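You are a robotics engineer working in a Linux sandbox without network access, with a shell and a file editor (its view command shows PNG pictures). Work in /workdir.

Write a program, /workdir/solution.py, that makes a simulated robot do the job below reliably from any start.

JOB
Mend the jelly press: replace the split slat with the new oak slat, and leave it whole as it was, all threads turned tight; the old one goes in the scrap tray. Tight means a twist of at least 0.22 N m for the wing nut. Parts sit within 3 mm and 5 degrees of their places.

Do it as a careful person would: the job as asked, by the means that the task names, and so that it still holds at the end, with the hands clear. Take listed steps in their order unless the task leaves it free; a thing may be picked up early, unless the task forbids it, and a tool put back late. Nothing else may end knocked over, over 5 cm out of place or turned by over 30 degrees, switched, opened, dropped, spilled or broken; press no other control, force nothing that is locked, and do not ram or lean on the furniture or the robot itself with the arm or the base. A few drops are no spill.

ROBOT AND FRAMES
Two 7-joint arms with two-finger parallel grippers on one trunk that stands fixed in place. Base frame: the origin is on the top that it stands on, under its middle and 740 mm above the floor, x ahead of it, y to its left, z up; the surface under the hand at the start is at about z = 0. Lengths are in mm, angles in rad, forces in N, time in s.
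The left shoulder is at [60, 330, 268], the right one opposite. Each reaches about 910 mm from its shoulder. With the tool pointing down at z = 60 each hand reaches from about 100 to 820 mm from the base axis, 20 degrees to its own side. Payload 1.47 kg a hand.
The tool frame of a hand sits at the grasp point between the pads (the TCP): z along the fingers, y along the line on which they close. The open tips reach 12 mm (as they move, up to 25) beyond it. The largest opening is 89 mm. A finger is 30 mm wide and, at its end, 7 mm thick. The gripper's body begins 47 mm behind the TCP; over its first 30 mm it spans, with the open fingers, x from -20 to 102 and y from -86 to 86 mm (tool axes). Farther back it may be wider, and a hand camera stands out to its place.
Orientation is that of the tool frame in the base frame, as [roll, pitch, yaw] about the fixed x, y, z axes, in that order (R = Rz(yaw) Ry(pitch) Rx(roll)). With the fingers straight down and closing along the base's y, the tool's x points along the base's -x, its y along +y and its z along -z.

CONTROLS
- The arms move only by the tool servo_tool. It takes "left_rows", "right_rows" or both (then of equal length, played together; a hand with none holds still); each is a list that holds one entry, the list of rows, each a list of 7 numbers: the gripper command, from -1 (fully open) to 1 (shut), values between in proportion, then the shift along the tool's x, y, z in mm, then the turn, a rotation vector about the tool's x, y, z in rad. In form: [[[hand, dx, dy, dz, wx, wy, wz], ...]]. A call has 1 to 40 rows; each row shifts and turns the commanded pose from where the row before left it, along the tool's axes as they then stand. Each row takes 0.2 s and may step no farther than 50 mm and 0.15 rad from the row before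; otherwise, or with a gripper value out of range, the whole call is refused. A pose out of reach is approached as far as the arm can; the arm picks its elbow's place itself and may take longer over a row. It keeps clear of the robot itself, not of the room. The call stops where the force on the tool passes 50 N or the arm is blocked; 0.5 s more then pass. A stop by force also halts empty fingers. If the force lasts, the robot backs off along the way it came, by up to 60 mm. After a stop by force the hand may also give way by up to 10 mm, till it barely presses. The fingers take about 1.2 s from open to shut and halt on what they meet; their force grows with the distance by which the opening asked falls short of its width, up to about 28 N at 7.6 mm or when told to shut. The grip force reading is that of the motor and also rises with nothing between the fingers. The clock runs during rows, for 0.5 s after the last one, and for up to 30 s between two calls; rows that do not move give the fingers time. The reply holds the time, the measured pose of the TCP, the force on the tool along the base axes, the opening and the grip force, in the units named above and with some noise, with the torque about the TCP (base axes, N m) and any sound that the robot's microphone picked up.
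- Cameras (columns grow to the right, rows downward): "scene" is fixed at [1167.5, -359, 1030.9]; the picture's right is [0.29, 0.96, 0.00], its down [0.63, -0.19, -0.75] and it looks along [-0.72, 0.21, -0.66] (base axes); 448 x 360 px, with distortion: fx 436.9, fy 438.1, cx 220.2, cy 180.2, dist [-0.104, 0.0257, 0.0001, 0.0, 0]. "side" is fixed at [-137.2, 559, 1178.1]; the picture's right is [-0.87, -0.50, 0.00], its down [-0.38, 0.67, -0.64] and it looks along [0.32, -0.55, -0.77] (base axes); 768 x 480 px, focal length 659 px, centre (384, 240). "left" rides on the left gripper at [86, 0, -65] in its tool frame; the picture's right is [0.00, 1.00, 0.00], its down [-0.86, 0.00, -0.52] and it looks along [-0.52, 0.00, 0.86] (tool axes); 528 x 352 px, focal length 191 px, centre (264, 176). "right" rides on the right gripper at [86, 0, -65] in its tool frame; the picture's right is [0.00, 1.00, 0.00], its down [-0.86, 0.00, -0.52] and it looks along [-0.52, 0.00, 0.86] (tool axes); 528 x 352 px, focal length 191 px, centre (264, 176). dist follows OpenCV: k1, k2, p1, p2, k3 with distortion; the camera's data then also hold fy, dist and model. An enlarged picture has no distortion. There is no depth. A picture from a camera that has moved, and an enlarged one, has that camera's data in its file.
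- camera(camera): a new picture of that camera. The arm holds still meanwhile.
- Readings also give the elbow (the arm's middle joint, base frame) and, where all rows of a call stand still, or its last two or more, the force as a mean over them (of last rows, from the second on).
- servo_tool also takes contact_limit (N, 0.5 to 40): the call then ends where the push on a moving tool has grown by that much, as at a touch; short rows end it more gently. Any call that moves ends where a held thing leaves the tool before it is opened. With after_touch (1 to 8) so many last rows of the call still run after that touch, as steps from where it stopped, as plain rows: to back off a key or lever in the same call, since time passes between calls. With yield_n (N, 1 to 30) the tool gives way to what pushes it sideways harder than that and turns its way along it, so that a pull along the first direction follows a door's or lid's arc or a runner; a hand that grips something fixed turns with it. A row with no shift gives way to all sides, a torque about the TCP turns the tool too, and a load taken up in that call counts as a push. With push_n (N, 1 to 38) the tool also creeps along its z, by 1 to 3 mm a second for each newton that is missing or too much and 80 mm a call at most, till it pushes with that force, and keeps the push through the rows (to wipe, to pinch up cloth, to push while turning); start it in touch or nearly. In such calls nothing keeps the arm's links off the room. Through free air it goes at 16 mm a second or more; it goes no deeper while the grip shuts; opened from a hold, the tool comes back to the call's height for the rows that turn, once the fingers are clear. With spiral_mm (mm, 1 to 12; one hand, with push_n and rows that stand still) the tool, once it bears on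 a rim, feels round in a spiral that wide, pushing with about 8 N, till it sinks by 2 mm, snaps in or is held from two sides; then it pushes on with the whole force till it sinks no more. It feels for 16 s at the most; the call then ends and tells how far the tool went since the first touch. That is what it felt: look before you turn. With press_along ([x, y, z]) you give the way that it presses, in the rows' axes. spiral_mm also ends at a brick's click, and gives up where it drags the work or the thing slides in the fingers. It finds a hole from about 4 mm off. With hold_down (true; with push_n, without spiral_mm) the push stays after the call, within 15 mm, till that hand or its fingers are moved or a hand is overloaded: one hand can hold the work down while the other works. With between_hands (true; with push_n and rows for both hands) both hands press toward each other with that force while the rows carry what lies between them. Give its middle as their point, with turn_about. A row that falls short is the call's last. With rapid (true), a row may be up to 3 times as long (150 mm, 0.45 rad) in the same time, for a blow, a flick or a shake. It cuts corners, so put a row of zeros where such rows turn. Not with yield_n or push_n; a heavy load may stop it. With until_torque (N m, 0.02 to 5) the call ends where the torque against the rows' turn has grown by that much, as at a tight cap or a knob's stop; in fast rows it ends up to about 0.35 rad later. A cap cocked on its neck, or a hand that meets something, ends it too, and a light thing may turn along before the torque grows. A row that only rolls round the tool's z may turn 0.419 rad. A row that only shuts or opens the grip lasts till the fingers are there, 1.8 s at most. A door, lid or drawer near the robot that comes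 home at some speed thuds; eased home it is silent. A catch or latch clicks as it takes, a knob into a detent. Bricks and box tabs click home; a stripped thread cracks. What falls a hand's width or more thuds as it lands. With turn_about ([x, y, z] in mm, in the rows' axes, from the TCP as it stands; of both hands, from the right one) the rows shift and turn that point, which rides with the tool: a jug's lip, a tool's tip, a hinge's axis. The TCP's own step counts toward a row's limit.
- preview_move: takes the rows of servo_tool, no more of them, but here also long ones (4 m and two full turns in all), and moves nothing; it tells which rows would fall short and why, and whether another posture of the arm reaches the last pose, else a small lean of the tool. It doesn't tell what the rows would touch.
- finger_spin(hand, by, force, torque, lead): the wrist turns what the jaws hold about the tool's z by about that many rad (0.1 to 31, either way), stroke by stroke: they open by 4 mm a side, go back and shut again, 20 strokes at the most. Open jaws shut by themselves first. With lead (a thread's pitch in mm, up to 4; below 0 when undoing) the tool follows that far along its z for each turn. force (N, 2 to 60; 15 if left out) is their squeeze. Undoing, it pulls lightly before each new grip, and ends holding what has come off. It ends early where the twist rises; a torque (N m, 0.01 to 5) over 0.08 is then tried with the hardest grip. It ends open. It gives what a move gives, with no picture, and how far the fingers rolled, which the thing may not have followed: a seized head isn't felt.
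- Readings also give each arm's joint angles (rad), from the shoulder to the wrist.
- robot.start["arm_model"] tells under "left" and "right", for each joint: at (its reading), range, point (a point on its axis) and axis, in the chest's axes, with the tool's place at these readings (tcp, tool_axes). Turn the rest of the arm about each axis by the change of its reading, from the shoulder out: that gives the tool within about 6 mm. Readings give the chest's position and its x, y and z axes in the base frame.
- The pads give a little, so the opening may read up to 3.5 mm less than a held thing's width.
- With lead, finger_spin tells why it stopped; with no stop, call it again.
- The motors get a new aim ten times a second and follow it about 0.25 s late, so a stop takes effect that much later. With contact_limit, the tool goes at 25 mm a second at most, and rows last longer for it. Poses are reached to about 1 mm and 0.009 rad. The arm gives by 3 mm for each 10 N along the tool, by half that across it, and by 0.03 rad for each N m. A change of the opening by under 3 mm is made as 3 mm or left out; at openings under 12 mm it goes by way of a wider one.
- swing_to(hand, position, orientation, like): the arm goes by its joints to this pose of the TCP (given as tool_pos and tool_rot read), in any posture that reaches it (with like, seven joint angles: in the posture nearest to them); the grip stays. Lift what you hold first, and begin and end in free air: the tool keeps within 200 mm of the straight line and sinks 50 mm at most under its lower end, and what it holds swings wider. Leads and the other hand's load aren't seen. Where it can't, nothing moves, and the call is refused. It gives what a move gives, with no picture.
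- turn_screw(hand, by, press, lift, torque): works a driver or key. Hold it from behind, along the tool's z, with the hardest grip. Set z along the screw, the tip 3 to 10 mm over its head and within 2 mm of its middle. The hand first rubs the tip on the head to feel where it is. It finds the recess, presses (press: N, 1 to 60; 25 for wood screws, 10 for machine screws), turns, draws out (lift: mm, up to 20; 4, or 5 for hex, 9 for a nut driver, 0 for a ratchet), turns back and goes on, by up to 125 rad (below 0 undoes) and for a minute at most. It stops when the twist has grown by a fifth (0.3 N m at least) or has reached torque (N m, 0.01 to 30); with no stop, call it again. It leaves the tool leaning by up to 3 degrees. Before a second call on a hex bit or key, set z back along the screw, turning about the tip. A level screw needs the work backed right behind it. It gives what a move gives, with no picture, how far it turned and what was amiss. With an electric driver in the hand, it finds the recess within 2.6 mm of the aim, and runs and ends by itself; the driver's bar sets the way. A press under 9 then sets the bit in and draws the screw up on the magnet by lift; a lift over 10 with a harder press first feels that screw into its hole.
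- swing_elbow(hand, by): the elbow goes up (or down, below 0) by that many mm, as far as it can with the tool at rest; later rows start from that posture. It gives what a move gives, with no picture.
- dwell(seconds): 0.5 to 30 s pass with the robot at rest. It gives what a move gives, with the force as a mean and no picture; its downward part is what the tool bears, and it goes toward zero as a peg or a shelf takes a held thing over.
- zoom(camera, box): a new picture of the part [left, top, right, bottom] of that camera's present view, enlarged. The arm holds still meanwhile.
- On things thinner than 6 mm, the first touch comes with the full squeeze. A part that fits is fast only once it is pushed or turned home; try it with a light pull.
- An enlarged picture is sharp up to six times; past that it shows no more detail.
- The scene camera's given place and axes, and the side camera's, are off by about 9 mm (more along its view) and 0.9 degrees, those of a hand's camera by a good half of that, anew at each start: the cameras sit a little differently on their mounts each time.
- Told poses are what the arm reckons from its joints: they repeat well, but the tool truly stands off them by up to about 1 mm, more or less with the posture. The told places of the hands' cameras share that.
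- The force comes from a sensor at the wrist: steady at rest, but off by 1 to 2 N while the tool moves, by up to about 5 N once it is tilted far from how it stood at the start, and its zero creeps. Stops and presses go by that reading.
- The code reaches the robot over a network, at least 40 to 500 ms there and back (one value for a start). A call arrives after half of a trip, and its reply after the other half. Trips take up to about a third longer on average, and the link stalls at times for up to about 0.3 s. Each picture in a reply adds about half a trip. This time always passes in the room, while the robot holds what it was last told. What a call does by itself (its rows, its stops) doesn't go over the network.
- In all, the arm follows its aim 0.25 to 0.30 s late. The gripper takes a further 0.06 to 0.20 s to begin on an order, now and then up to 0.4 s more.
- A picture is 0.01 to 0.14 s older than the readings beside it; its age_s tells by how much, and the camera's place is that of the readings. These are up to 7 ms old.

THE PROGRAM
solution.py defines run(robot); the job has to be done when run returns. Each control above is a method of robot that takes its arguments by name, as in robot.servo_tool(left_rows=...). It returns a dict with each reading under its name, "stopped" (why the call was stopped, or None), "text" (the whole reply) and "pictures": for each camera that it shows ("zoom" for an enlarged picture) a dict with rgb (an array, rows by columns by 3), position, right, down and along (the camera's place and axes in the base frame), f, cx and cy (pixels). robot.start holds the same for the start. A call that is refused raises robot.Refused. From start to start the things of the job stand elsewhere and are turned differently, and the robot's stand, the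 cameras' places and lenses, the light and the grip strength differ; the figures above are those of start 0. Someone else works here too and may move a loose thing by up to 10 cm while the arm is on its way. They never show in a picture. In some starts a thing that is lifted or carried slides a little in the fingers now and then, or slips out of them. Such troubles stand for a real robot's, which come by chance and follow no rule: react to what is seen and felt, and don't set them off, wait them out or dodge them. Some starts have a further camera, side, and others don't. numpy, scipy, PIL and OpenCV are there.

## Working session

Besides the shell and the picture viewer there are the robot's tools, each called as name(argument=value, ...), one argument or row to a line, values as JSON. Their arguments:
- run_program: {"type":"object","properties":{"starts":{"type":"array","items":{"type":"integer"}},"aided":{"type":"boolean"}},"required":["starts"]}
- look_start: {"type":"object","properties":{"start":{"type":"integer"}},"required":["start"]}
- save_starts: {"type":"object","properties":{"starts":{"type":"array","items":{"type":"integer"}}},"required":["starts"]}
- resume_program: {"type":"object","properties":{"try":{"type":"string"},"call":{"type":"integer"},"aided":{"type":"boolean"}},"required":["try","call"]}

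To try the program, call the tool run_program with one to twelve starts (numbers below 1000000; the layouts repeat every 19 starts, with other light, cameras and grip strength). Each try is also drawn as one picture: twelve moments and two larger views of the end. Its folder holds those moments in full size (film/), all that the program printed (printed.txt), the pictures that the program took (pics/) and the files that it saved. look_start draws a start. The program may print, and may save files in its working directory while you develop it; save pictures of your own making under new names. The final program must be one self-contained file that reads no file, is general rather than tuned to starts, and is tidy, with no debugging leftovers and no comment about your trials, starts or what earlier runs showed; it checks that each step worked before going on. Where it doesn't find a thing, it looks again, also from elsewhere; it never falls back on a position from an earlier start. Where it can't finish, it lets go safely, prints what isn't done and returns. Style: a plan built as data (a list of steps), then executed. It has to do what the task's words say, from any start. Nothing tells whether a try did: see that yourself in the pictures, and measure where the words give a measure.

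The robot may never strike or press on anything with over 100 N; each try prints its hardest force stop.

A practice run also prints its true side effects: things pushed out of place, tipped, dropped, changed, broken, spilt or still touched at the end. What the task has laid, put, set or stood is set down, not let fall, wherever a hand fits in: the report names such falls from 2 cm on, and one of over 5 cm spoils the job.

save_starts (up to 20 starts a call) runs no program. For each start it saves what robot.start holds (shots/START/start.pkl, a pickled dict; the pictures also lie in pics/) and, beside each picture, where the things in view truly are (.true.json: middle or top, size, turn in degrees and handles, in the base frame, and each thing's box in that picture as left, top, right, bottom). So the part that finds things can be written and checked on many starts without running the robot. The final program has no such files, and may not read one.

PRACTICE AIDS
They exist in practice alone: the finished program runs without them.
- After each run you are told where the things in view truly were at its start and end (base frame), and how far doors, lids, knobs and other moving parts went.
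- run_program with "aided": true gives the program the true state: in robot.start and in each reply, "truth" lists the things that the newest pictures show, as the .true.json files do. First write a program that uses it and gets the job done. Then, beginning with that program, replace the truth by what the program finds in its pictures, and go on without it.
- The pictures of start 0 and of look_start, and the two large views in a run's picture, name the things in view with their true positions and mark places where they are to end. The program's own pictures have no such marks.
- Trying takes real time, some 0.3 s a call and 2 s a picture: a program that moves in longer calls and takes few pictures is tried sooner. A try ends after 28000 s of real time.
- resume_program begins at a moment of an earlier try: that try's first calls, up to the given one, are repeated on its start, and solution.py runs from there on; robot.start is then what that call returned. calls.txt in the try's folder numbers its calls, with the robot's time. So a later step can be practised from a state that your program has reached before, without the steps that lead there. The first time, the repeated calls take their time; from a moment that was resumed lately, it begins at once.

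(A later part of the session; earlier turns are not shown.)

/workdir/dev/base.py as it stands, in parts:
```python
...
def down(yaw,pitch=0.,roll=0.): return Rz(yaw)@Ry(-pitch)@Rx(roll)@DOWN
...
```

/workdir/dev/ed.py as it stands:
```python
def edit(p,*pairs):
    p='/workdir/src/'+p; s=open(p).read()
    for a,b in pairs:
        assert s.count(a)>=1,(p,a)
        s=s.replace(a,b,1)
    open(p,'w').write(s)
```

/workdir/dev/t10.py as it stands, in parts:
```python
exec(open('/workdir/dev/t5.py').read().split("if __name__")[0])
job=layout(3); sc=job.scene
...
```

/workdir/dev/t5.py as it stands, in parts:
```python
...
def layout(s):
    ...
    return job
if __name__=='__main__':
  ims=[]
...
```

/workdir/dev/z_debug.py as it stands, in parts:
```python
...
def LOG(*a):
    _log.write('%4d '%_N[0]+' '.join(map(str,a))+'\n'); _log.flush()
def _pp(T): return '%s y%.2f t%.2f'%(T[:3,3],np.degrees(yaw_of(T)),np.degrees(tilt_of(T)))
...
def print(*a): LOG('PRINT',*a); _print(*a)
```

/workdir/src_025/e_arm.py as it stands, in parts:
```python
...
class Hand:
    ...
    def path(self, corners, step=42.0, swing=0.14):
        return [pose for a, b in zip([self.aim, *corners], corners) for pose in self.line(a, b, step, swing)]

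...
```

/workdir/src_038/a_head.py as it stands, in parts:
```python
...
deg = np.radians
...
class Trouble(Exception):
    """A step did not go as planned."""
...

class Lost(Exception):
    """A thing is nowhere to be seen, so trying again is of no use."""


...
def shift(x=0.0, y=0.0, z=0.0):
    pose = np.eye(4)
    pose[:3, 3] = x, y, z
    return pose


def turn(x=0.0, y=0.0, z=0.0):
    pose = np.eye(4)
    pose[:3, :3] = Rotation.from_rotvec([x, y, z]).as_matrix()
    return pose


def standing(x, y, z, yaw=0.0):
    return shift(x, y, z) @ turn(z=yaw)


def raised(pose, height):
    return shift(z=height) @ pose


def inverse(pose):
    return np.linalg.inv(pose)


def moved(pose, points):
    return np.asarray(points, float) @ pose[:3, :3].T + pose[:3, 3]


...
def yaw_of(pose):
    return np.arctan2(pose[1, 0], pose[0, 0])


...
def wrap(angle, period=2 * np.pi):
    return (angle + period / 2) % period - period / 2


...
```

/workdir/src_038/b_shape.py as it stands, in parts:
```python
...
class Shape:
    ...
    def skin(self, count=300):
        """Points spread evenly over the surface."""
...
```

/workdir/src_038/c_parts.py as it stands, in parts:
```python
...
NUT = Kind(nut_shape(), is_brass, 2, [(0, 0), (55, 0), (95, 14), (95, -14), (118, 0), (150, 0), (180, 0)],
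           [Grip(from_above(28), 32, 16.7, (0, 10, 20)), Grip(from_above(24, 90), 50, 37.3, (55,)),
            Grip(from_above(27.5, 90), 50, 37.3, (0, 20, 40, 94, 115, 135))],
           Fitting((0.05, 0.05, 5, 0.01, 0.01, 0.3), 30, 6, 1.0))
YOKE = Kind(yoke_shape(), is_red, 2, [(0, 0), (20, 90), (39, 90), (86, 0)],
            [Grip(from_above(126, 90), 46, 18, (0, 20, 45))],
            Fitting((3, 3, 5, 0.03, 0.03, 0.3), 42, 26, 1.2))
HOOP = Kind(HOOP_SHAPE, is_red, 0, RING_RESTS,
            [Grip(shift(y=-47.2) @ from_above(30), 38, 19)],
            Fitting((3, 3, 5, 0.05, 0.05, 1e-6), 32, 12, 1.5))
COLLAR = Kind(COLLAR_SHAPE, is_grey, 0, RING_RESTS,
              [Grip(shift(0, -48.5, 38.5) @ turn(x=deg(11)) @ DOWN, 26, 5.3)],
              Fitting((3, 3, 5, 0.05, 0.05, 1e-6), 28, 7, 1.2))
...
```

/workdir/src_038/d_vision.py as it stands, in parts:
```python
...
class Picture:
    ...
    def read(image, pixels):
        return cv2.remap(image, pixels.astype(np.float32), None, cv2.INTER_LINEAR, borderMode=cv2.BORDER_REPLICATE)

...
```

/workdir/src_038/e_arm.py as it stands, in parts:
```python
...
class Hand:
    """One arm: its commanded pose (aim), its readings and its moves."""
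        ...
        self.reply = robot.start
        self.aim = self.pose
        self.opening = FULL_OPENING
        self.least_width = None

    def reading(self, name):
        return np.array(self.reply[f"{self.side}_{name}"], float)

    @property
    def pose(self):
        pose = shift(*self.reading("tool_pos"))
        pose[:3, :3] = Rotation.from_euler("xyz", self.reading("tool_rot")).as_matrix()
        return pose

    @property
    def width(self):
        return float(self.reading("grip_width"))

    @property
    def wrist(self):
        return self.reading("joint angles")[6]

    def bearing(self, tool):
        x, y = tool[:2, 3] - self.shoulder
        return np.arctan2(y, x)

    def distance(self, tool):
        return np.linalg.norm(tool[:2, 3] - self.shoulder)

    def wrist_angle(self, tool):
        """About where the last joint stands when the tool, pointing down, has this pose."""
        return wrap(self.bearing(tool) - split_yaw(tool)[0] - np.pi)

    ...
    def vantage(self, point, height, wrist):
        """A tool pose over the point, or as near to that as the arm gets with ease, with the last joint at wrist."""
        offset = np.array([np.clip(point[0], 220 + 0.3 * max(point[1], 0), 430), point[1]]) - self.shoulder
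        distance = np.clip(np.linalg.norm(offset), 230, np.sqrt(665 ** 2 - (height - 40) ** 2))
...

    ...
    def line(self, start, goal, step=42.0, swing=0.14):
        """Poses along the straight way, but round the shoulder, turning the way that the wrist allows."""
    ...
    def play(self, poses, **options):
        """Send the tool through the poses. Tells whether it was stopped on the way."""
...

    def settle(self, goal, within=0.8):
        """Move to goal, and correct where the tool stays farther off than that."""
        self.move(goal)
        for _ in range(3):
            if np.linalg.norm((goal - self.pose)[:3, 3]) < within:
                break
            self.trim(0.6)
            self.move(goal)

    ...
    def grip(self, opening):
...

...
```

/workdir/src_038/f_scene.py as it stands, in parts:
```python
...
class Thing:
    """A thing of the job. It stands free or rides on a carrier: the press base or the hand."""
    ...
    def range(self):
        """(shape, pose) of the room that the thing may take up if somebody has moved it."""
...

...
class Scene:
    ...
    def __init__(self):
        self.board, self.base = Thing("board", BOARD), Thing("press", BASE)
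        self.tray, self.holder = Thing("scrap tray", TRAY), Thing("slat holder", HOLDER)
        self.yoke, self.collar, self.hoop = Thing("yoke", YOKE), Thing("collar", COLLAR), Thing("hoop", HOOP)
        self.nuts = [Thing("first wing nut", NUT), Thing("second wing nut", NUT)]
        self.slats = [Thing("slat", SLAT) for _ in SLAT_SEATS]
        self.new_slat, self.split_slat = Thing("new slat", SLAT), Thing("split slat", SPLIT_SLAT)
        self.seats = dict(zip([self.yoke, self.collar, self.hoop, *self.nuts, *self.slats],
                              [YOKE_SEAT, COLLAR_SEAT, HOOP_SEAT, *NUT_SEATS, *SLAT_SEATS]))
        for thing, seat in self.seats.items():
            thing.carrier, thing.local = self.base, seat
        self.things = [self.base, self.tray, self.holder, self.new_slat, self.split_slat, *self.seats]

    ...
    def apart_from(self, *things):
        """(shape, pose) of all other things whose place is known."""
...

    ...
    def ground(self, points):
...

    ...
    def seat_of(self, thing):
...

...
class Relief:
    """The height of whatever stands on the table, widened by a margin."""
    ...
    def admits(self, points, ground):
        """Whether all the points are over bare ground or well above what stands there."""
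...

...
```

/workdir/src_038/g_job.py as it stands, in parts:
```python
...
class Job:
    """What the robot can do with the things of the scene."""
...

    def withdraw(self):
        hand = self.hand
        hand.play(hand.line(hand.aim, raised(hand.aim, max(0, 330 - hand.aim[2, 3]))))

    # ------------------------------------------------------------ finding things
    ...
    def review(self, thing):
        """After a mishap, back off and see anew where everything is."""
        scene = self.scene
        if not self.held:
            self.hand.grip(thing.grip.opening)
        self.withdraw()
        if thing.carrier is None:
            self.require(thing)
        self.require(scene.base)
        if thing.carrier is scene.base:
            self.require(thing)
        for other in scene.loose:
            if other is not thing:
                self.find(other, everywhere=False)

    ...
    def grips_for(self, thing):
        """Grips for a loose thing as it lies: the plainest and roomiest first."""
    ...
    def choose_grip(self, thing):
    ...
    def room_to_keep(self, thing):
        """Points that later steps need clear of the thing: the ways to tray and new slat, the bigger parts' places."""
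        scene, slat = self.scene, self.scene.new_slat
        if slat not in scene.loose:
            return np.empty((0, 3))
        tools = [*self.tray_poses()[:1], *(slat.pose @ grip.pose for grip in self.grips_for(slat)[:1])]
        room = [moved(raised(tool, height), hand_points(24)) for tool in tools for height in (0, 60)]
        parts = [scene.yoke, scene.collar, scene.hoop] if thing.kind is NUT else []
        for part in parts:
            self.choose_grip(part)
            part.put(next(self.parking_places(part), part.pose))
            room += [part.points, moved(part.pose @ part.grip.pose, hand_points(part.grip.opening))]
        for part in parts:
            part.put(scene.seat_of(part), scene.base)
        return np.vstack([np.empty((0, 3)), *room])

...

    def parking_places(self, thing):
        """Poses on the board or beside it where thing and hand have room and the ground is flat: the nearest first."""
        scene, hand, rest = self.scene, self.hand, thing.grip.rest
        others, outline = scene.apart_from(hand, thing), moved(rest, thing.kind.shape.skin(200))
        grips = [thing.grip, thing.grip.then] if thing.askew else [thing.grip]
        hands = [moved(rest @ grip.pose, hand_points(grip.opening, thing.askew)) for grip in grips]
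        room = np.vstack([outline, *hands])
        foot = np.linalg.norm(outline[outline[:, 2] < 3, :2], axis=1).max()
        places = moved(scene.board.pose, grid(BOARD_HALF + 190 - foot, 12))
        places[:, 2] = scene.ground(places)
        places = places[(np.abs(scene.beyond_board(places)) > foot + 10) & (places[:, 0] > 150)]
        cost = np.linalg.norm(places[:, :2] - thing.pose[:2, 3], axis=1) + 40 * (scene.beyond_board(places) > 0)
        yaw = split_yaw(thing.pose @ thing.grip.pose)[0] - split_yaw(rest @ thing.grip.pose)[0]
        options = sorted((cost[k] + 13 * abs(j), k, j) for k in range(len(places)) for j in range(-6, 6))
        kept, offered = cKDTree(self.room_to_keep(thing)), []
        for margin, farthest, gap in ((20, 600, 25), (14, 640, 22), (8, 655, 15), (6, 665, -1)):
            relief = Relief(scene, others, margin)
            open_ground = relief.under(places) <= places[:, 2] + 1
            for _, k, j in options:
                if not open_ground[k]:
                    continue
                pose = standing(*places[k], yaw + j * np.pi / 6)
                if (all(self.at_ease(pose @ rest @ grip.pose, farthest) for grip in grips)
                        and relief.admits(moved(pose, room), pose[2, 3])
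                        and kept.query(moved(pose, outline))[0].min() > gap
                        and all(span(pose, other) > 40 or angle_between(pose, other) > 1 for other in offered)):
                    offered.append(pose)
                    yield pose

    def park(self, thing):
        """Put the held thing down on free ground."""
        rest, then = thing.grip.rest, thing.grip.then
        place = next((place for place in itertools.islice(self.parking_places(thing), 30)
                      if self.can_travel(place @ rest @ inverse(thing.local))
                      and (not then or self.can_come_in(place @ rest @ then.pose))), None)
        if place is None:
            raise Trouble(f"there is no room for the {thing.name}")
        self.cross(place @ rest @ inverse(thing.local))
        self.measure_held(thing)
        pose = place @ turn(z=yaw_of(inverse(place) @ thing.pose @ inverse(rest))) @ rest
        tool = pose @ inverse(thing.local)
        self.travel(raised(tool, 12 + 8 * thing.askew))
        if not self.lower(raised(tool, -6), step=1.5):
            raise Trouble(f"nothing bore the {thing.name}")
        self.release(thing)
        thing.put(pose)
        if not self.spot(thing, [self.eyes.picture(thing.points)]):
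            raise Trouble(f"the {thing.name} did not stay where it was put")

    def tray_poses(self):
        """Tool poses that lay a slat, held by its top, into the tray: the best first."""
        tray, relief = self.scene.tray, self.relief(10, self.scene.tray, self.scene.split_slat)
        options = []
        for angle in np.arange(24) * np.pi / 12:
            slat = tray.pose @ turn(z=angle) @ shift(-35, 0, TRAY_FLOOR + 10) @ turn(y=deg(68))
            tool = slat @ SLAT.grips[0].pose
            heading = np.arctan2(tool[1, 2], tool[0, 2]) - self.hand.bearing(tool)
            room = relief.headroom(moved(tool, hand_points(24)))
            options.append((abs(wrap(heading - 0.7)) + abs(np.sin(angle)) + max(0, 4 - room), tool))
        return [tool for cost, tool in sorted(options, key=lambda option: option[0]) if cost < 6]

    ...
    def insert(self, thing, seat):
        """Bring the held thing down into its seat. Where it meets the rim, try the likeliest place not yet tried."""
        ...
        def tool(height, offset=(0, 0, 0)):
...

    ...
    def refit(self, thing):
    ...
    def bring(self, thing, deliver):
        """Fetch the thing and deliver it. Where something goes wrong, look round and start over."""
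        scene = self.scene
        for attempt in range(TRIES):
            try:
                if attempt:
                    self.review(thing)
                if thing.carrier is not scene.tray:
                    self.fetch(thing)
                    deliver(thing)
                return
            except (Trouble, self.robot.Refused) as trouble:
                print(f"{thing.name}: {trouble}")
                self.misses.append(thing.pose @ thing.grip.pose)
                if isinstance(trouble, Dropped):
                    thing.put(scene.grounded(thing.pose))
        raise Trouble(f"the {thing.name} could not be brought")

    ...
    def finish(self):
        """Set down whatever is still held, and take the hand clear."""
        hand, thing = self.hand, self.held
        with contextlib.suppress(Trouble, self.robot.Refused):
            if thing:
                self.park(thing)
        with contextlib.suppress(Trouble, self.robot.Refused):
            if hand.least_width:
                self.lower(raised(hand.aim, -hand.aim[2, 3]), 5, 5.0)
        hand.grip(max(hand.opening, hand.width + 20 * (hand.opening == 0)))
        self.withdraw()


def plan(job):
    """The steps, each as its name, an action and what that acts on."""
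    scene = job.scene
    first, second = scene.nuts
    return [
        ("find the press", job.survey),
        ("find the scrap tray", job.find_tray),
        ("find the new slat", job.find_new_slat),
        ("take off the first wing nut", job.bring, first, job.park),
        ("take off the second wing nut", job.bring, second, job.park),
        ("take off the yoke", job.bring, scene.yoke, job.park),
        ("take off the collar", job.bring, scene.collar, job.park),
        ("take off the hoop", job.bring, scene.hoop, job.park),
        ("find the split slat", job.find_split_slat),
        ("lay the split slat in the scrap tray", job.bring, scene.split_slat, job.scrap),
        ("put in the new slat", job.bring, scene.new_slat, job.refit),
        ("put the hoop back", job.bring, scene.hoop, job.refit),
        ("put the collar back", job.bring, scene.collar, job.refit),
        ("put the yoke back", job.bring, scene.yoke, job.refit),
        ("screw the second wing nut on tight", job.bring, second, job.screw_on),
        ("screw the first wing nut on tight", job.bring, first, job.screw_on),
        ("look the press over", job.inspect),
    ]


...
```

```bash
cd /workdir && cat > /tmp/e.py <<'E'
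import sys; sys.path.insert(0,'dev')
from ed import edit
edit('a_head.py',
('''class Lost(Exception):''','''class Crowded(Trouble):
    """There is no room to put the held thing down."""


class Lost(Exception):'''))
edit('e_arm.py',
('''    def bearing(self, tool):
''','''    @property
    def drift(self):
        """How far the shoulder's joints are from the plain posture, in which the elbow is in line with the tool."""
        first, _, third = self.reading("joint angles")[:3]
        return max(abs(first - self.bearing(self.pose)), abs(third))

    def bearing(self, tool):
'''),
('''    def settle(self, goal, within=0.8):
''','''    def swing(self, goal):
        """Go to goal by the joints, ending in the plain posture."""
        orientation = Rotation.from_matrix(goal[:3, :3]).as_euler("xyz")
        plain = [float(self.bearing(goal)), 0.0, 0.0, 1.6, 0.0, 1.6, float(self.wrist_angle(goal))]
        self.reply = self.robot.swing_to(hand=self.side, position=goal[:3, 3].tolist(),
                                         orientation=orientation.tolist(), like=plain)
        self.aim = self.pose

    def settle(self, goal, within=0.8):
'''))
edit('g_job.py',
('''    def withdraw(self):
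        hand = self.hand
        hand.play(hand.line(hand.aim, raised(hand.aim, max(0, 330 - hand.aim[2, 3]))))
''','''    def withdraw(self, height=330):
        hand = self.hand
        hand.play(hand.line(hand.aim, raised(hand.aim, max(0, height - hand.aim[2, 3]))))

    def unwind(self):
        """The arm's joints drift toward their ends as it works. Where they have gone far, swing them back."""
        hand = self.hand
        if hand.drift > 1.0:
            self.withdraw(420)
            with contextlib.suppress(self.robot.Refused):
                hand.swing(hand.vantage(hand.pose[:3, 3], 420, 0.0))
'''),
('''        self.withdraw()
        if thing.carrier is None:
''','''        self.withdraw()
        self.unwind()
        if thing.carrier is None:
'''),
('''                    self.review(thing)
                if thing.carrier is not scene.tray:
''','''                    self.review(thing)
                self.unwind()
                if thing.carrier is not scene.tray:
'''),
('''        parts = [scene.yoke, scene.collar, scene.hoop] if thing.kind is NUT else []
        for part in parts:
            self.choose_grip(part)
            part.put(next(self.parking_places(part), part.pose))
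''','''        parts = [part for part in (scene.yoke, scene.collar, scene.hoop)
                 if thing.kind is NUT and part.carrier is scene.base]
        for part in parts:
            self.choose_grip(part)
            part.put(next(self.parking_places(part, *scene.nuts), part.pose))
'''),
('''    def parking_places(self, thing):
''','''    def parking_places(self, thing, *without):
'''),
('scene.apart_from(hand, thing), moved(rest','scene.apart_from(hand, thing, *without), moved(rest'),
('raise Trouble(f"there is no room for the {thing.name}")','raise Crowded(f"there is no room for the {thing.name}")'),
('''    def tray_poses(self):
''','''    def set_aside(self, part):
        """Park a part of the press. Where there is no room for it, put it back and move the nuts out of its way."""
        try:
            self.park(part)
        except Crowded:
            self.refit(part)
            for nut in self.scene.nuts:
                self.bring(nut, self.park)
            raise

    def tray_poses(self):
'''),
('scene.yoke, job.park)','scene.yoke, job.set_aside)'),
('scene.collar, job.park)','scene.collar, job.set_aside)'),
('scene.hoop, job.park)','scene.hoop, job.set_aside)'),
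)
E
python /tmp/e.py && ./build.sh && python dev/lint.py
cat > dev/t11.py <<'E'
exec(open('/workdir/dev/t5.py').read().split("if __name__")[0])
def put(job,th):
    job.choose_grip(th); job.hand.aim=th.pose@th.grip.pose
    p=next(job.parking_places(th),None)
    if p is not None: th.put(p)
    return p is not None
def disturb(job,rng):
    sc=job.scene
    for _ in range(200):
        th=rng.choice([t for t in sc.loose if t in sc.seats]); a=rng.uniform(0,6.3); r=rng.uniform(30,100)
        p=shift(r*np.cos(a),r*np.sin(a))@th.pose@turn(z=rng.uniform(-.4,.4)); pts=moved(p,th.kind.shape.skin(200))
        low=pts[pts[:,2]<p[2,3]+3]
        if np.all(sc.ground(low)==p[2,3]) and Relief(sc,sc.apart_from(th),4).admits(pts,p[2,3]): th.put(p); return th.name+' %.0f'%r
tot=[0,0,0]
for s in range(int(sys.argv[1]),19,2):
    job=layout(s); sc=job.scene
    for n in sc.nuts: put(job,n)
    keep=[n.pose for n in sc.nuts]; rng=np.random.default_rng(s); out=[]
    for k in range(12):
        for n,p in zip(sc.nuts,keep): n.put(p)
        parts=[sc.yoke,sc.collar,sc.hoop]
        for t in parts: t.put(sc.seat_of(t),sc.base); t.grip=t.kind.grips[0]
        res='.'
        for i,t in enumerate(parts):
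            if i==k%3: w=disturb(job,rng)
            if not put(job,t):
                for n in sc.nuts: put(job,n)
                res='[fixed %s<-%s]'%(t.name,w) if put(job,t) else '[FAIL %s<-%s]'%(t.name,w)
                if 'FAIL' in res: break
        out.append(res); tot[0 if res=='.' else 1 if 'fixed' in res else 2]+=1
    print(s,''.join(out),flush=True)
print(tot)
E
(timeout 570 python dev/t11.py 0 > /tmp/a0.txt 2>&1 &  timeout 570 python dev/t11.py 1 > /tmp/a1.txt 2>&1; wait); cat /tmp/a0.txt /tmp/a1.txt
```

```text
0 ............
2 ............
4 ............
6 ............
8 ............
10 ............
12 ............
14 ............
16 ............
18 ............
[120, 0, 0]
1 ............
3 ............
5 ............
7 ............
9 ............
11 ............
13 ............
15 ............
17 .....[FAIL hoop<-collar 47]......
[107, 0, 1]
```

```bash
cd /workdir; cat > dev/t12.py <<'E'
exec(open('/workdir/dev/t11.py').read().split("tot=[0")[0])
if sys.argv[1]=='0':
    job=layout(3); sc=job.scene
    sc.yoke.put(standing(354,-413,0,deg(-116))); sc.collar.put(standing(323,247,12,0)); sc.nuts[0].put(standing(323,-108,12,deg(91))); sc.nuts[1].put(standing(216,-39,12,deg(-58)))
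    print('117:',put(job,sc.hoop),[put(job,n) for n in sc.nuts],put(job,sc.hoop),[pp(t.pose) for t in (*sc.nuts,sc.hoop)],flush=True)
rng=np.random.default_rng(int(sys.argv[1])); t0=time.time(); n=0
while time.time()-t0<480:
    i,j=rng.choice(19,2,replace=False); job=layout(i); sc=job.scene; B=layout(j).scene.board.pose
    if abs(wrap(yaw_of(B)-yaw_of(sc.board.pose)))>2: B=B@turn(z=np.pi)
    M=B@inverse(sc.board.pose)
    for t in (sc.board,sc.base,sc.tray,sc.new_slat,sc.holder): t.put(M@t.pose)
    far=max(job.hand.distance(t.pose) for t in sc.nuts); n+=1
    ok=[put(job,t) for t in (*sc.nuts,sc.yoke,sc.collar,sc.hoop)]
    extra=len(job.tray_poses()),job.grips_for(sc.new_slat)[0].then is None
    if not all(ok) or far>680 or not extra[0] or not extra[1]: print(i,j,ok,'far %.0f slat %.0f tray %.0f'%(far,job.hand.distance(sc.new_slat.pose),job.hand.distance(sc.tray.pose)),extra,flush=True)
print('n',n)
E
(timeout 570 python dev/t12.py 0 > /tmp/a0.txt 2>&1 &  timeout 570 python dev/t12.py 1 > /tmp/a1.txt 2>&1; wait); cat /tmp/a0.txt /tmp/a1.txt
```

```text
117: False [True, True] True ['[167.64 -96.4   12.  ] yaw 121.00 tilt 0.00', '[189.42 -23.7   12.  ] yaw -58.00 tilt 0.00', '[287.58 -92.73  12.  ] yaw -102.00 tilt 0.00']
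17 3 [True, True, True, True, False] far 664 slat 285 tray 313 (4, True)
n 95
13 5 [True, True, True, True, True] far 699 slat 330 tray 434 (3, True)
11 5 [True, True, True, True, True] far 731 slat 513 tray 540 (8, True)
11 3 [True, True, True, True, True] far 698 slat 466 tray 468 (3, True)
n 95
```

```bash
cd /workdir && cat > /tmp/e.py <<'E'
import sys; sys.path.insert(0,'dev')
from ed import edit
edit('a_head.py',
('''class Crowded(Trouble):
    """There is no room to put the held thing down."""


''',''))
edit('g_job.py',
('''            raise Crowded(f"there is no room for the {thing.name}")''','''            self.make_room(thing)
            raise Trouble(f"there was no room for the {thing.name}")'''),
('''    def set_aside(self, part):
        """Park a part of the press. Where there is no room for it, put it back and move the nuts out of its way."""
        try:
            self.park(part)
        except Crowded:
            self.refit(part)
            for nut in self.scene.nuts:
                self.bring(nut, self.park)
            raise
''','''    def make_room(self, thing):
        """Put a big part back in its seat for now, and move the nuts out of its way."""
        if thing.kind in (YOKE, COLLAR, HOOP) and not thing.askew:
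            self.refit(thing)
            for nut in self.scene.nuts:
                self.bring(nut, self.park)
'''.replace('thing.kind in (YOKE, COLLAR, HOOP)','thing in self.scene.big_parts')),
('''        parts = [part for part in (scene.yoke, scene.collar, scene.hoop)
                 if thing.kind is NUT and part.carrier is scene.base]
''','''        parts = [part for part in scene.big_parts if thing.kind is NUT and part.carrier is scene.base]
'''),
('scene.yoke, job.set_aside)','scene.yoke, job.park)'),
('scene.collar, job.set_aside)','scene.collar, job.park)'),
('scene.hoop, job.set_aside)','scene.hoop, job.park)'),
('''        with contextlib.suppress(Trouble, self.robot.Refused):
            if thing:
''','''        with contextlib.suppress(Trouble, Lost, self.robot.Refused):
            if thing:
'''),
)
edit('f_scene.py',
('''        self.nuts = [Thing("first''','''        self.big_parts = [self.yoke, self.collar, self.hoop]
        self.nuts = [Thing("first'''),
('zip([self.yoke, self.collar, self.hoop, *self.nuts','zip([*self.big_parts, *self.nuts'))
E
python /tmp/e.py && ./build.sh && python dev/lint.py
cat >> dev/z_debug.py <<'E'
_swing=Hand.swing
def swing(self,goal):
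    LOG('SWING drift %.2f'%self.drift,self.reading('joint angles'),_pp(self.pose)); _swing(self,goal); LOG('   swung',self.reading('joint angles'),_pp(self.pose),self.reply['stopped'],self.reply['clock'])
Hand.swing=swing
E
cat > /tmp/inj.py <<'E'

_pp_orig=Job.parking_places; _ONCE={7:1} 
def _pl(self,thing,*w):
    if _SEED[0]%3==0 and thing is self.scene.hoop and self.held is thing and _ONCE.pop(_STEP[0],0): LOG('INJECT no room'); return iter(())
    return _pp_orig(self,thing,*w)
Job.parking_places=_pl
E
./build.sh dev/z_debug.py /tmp/inj.py
```

```text
(no output)
```

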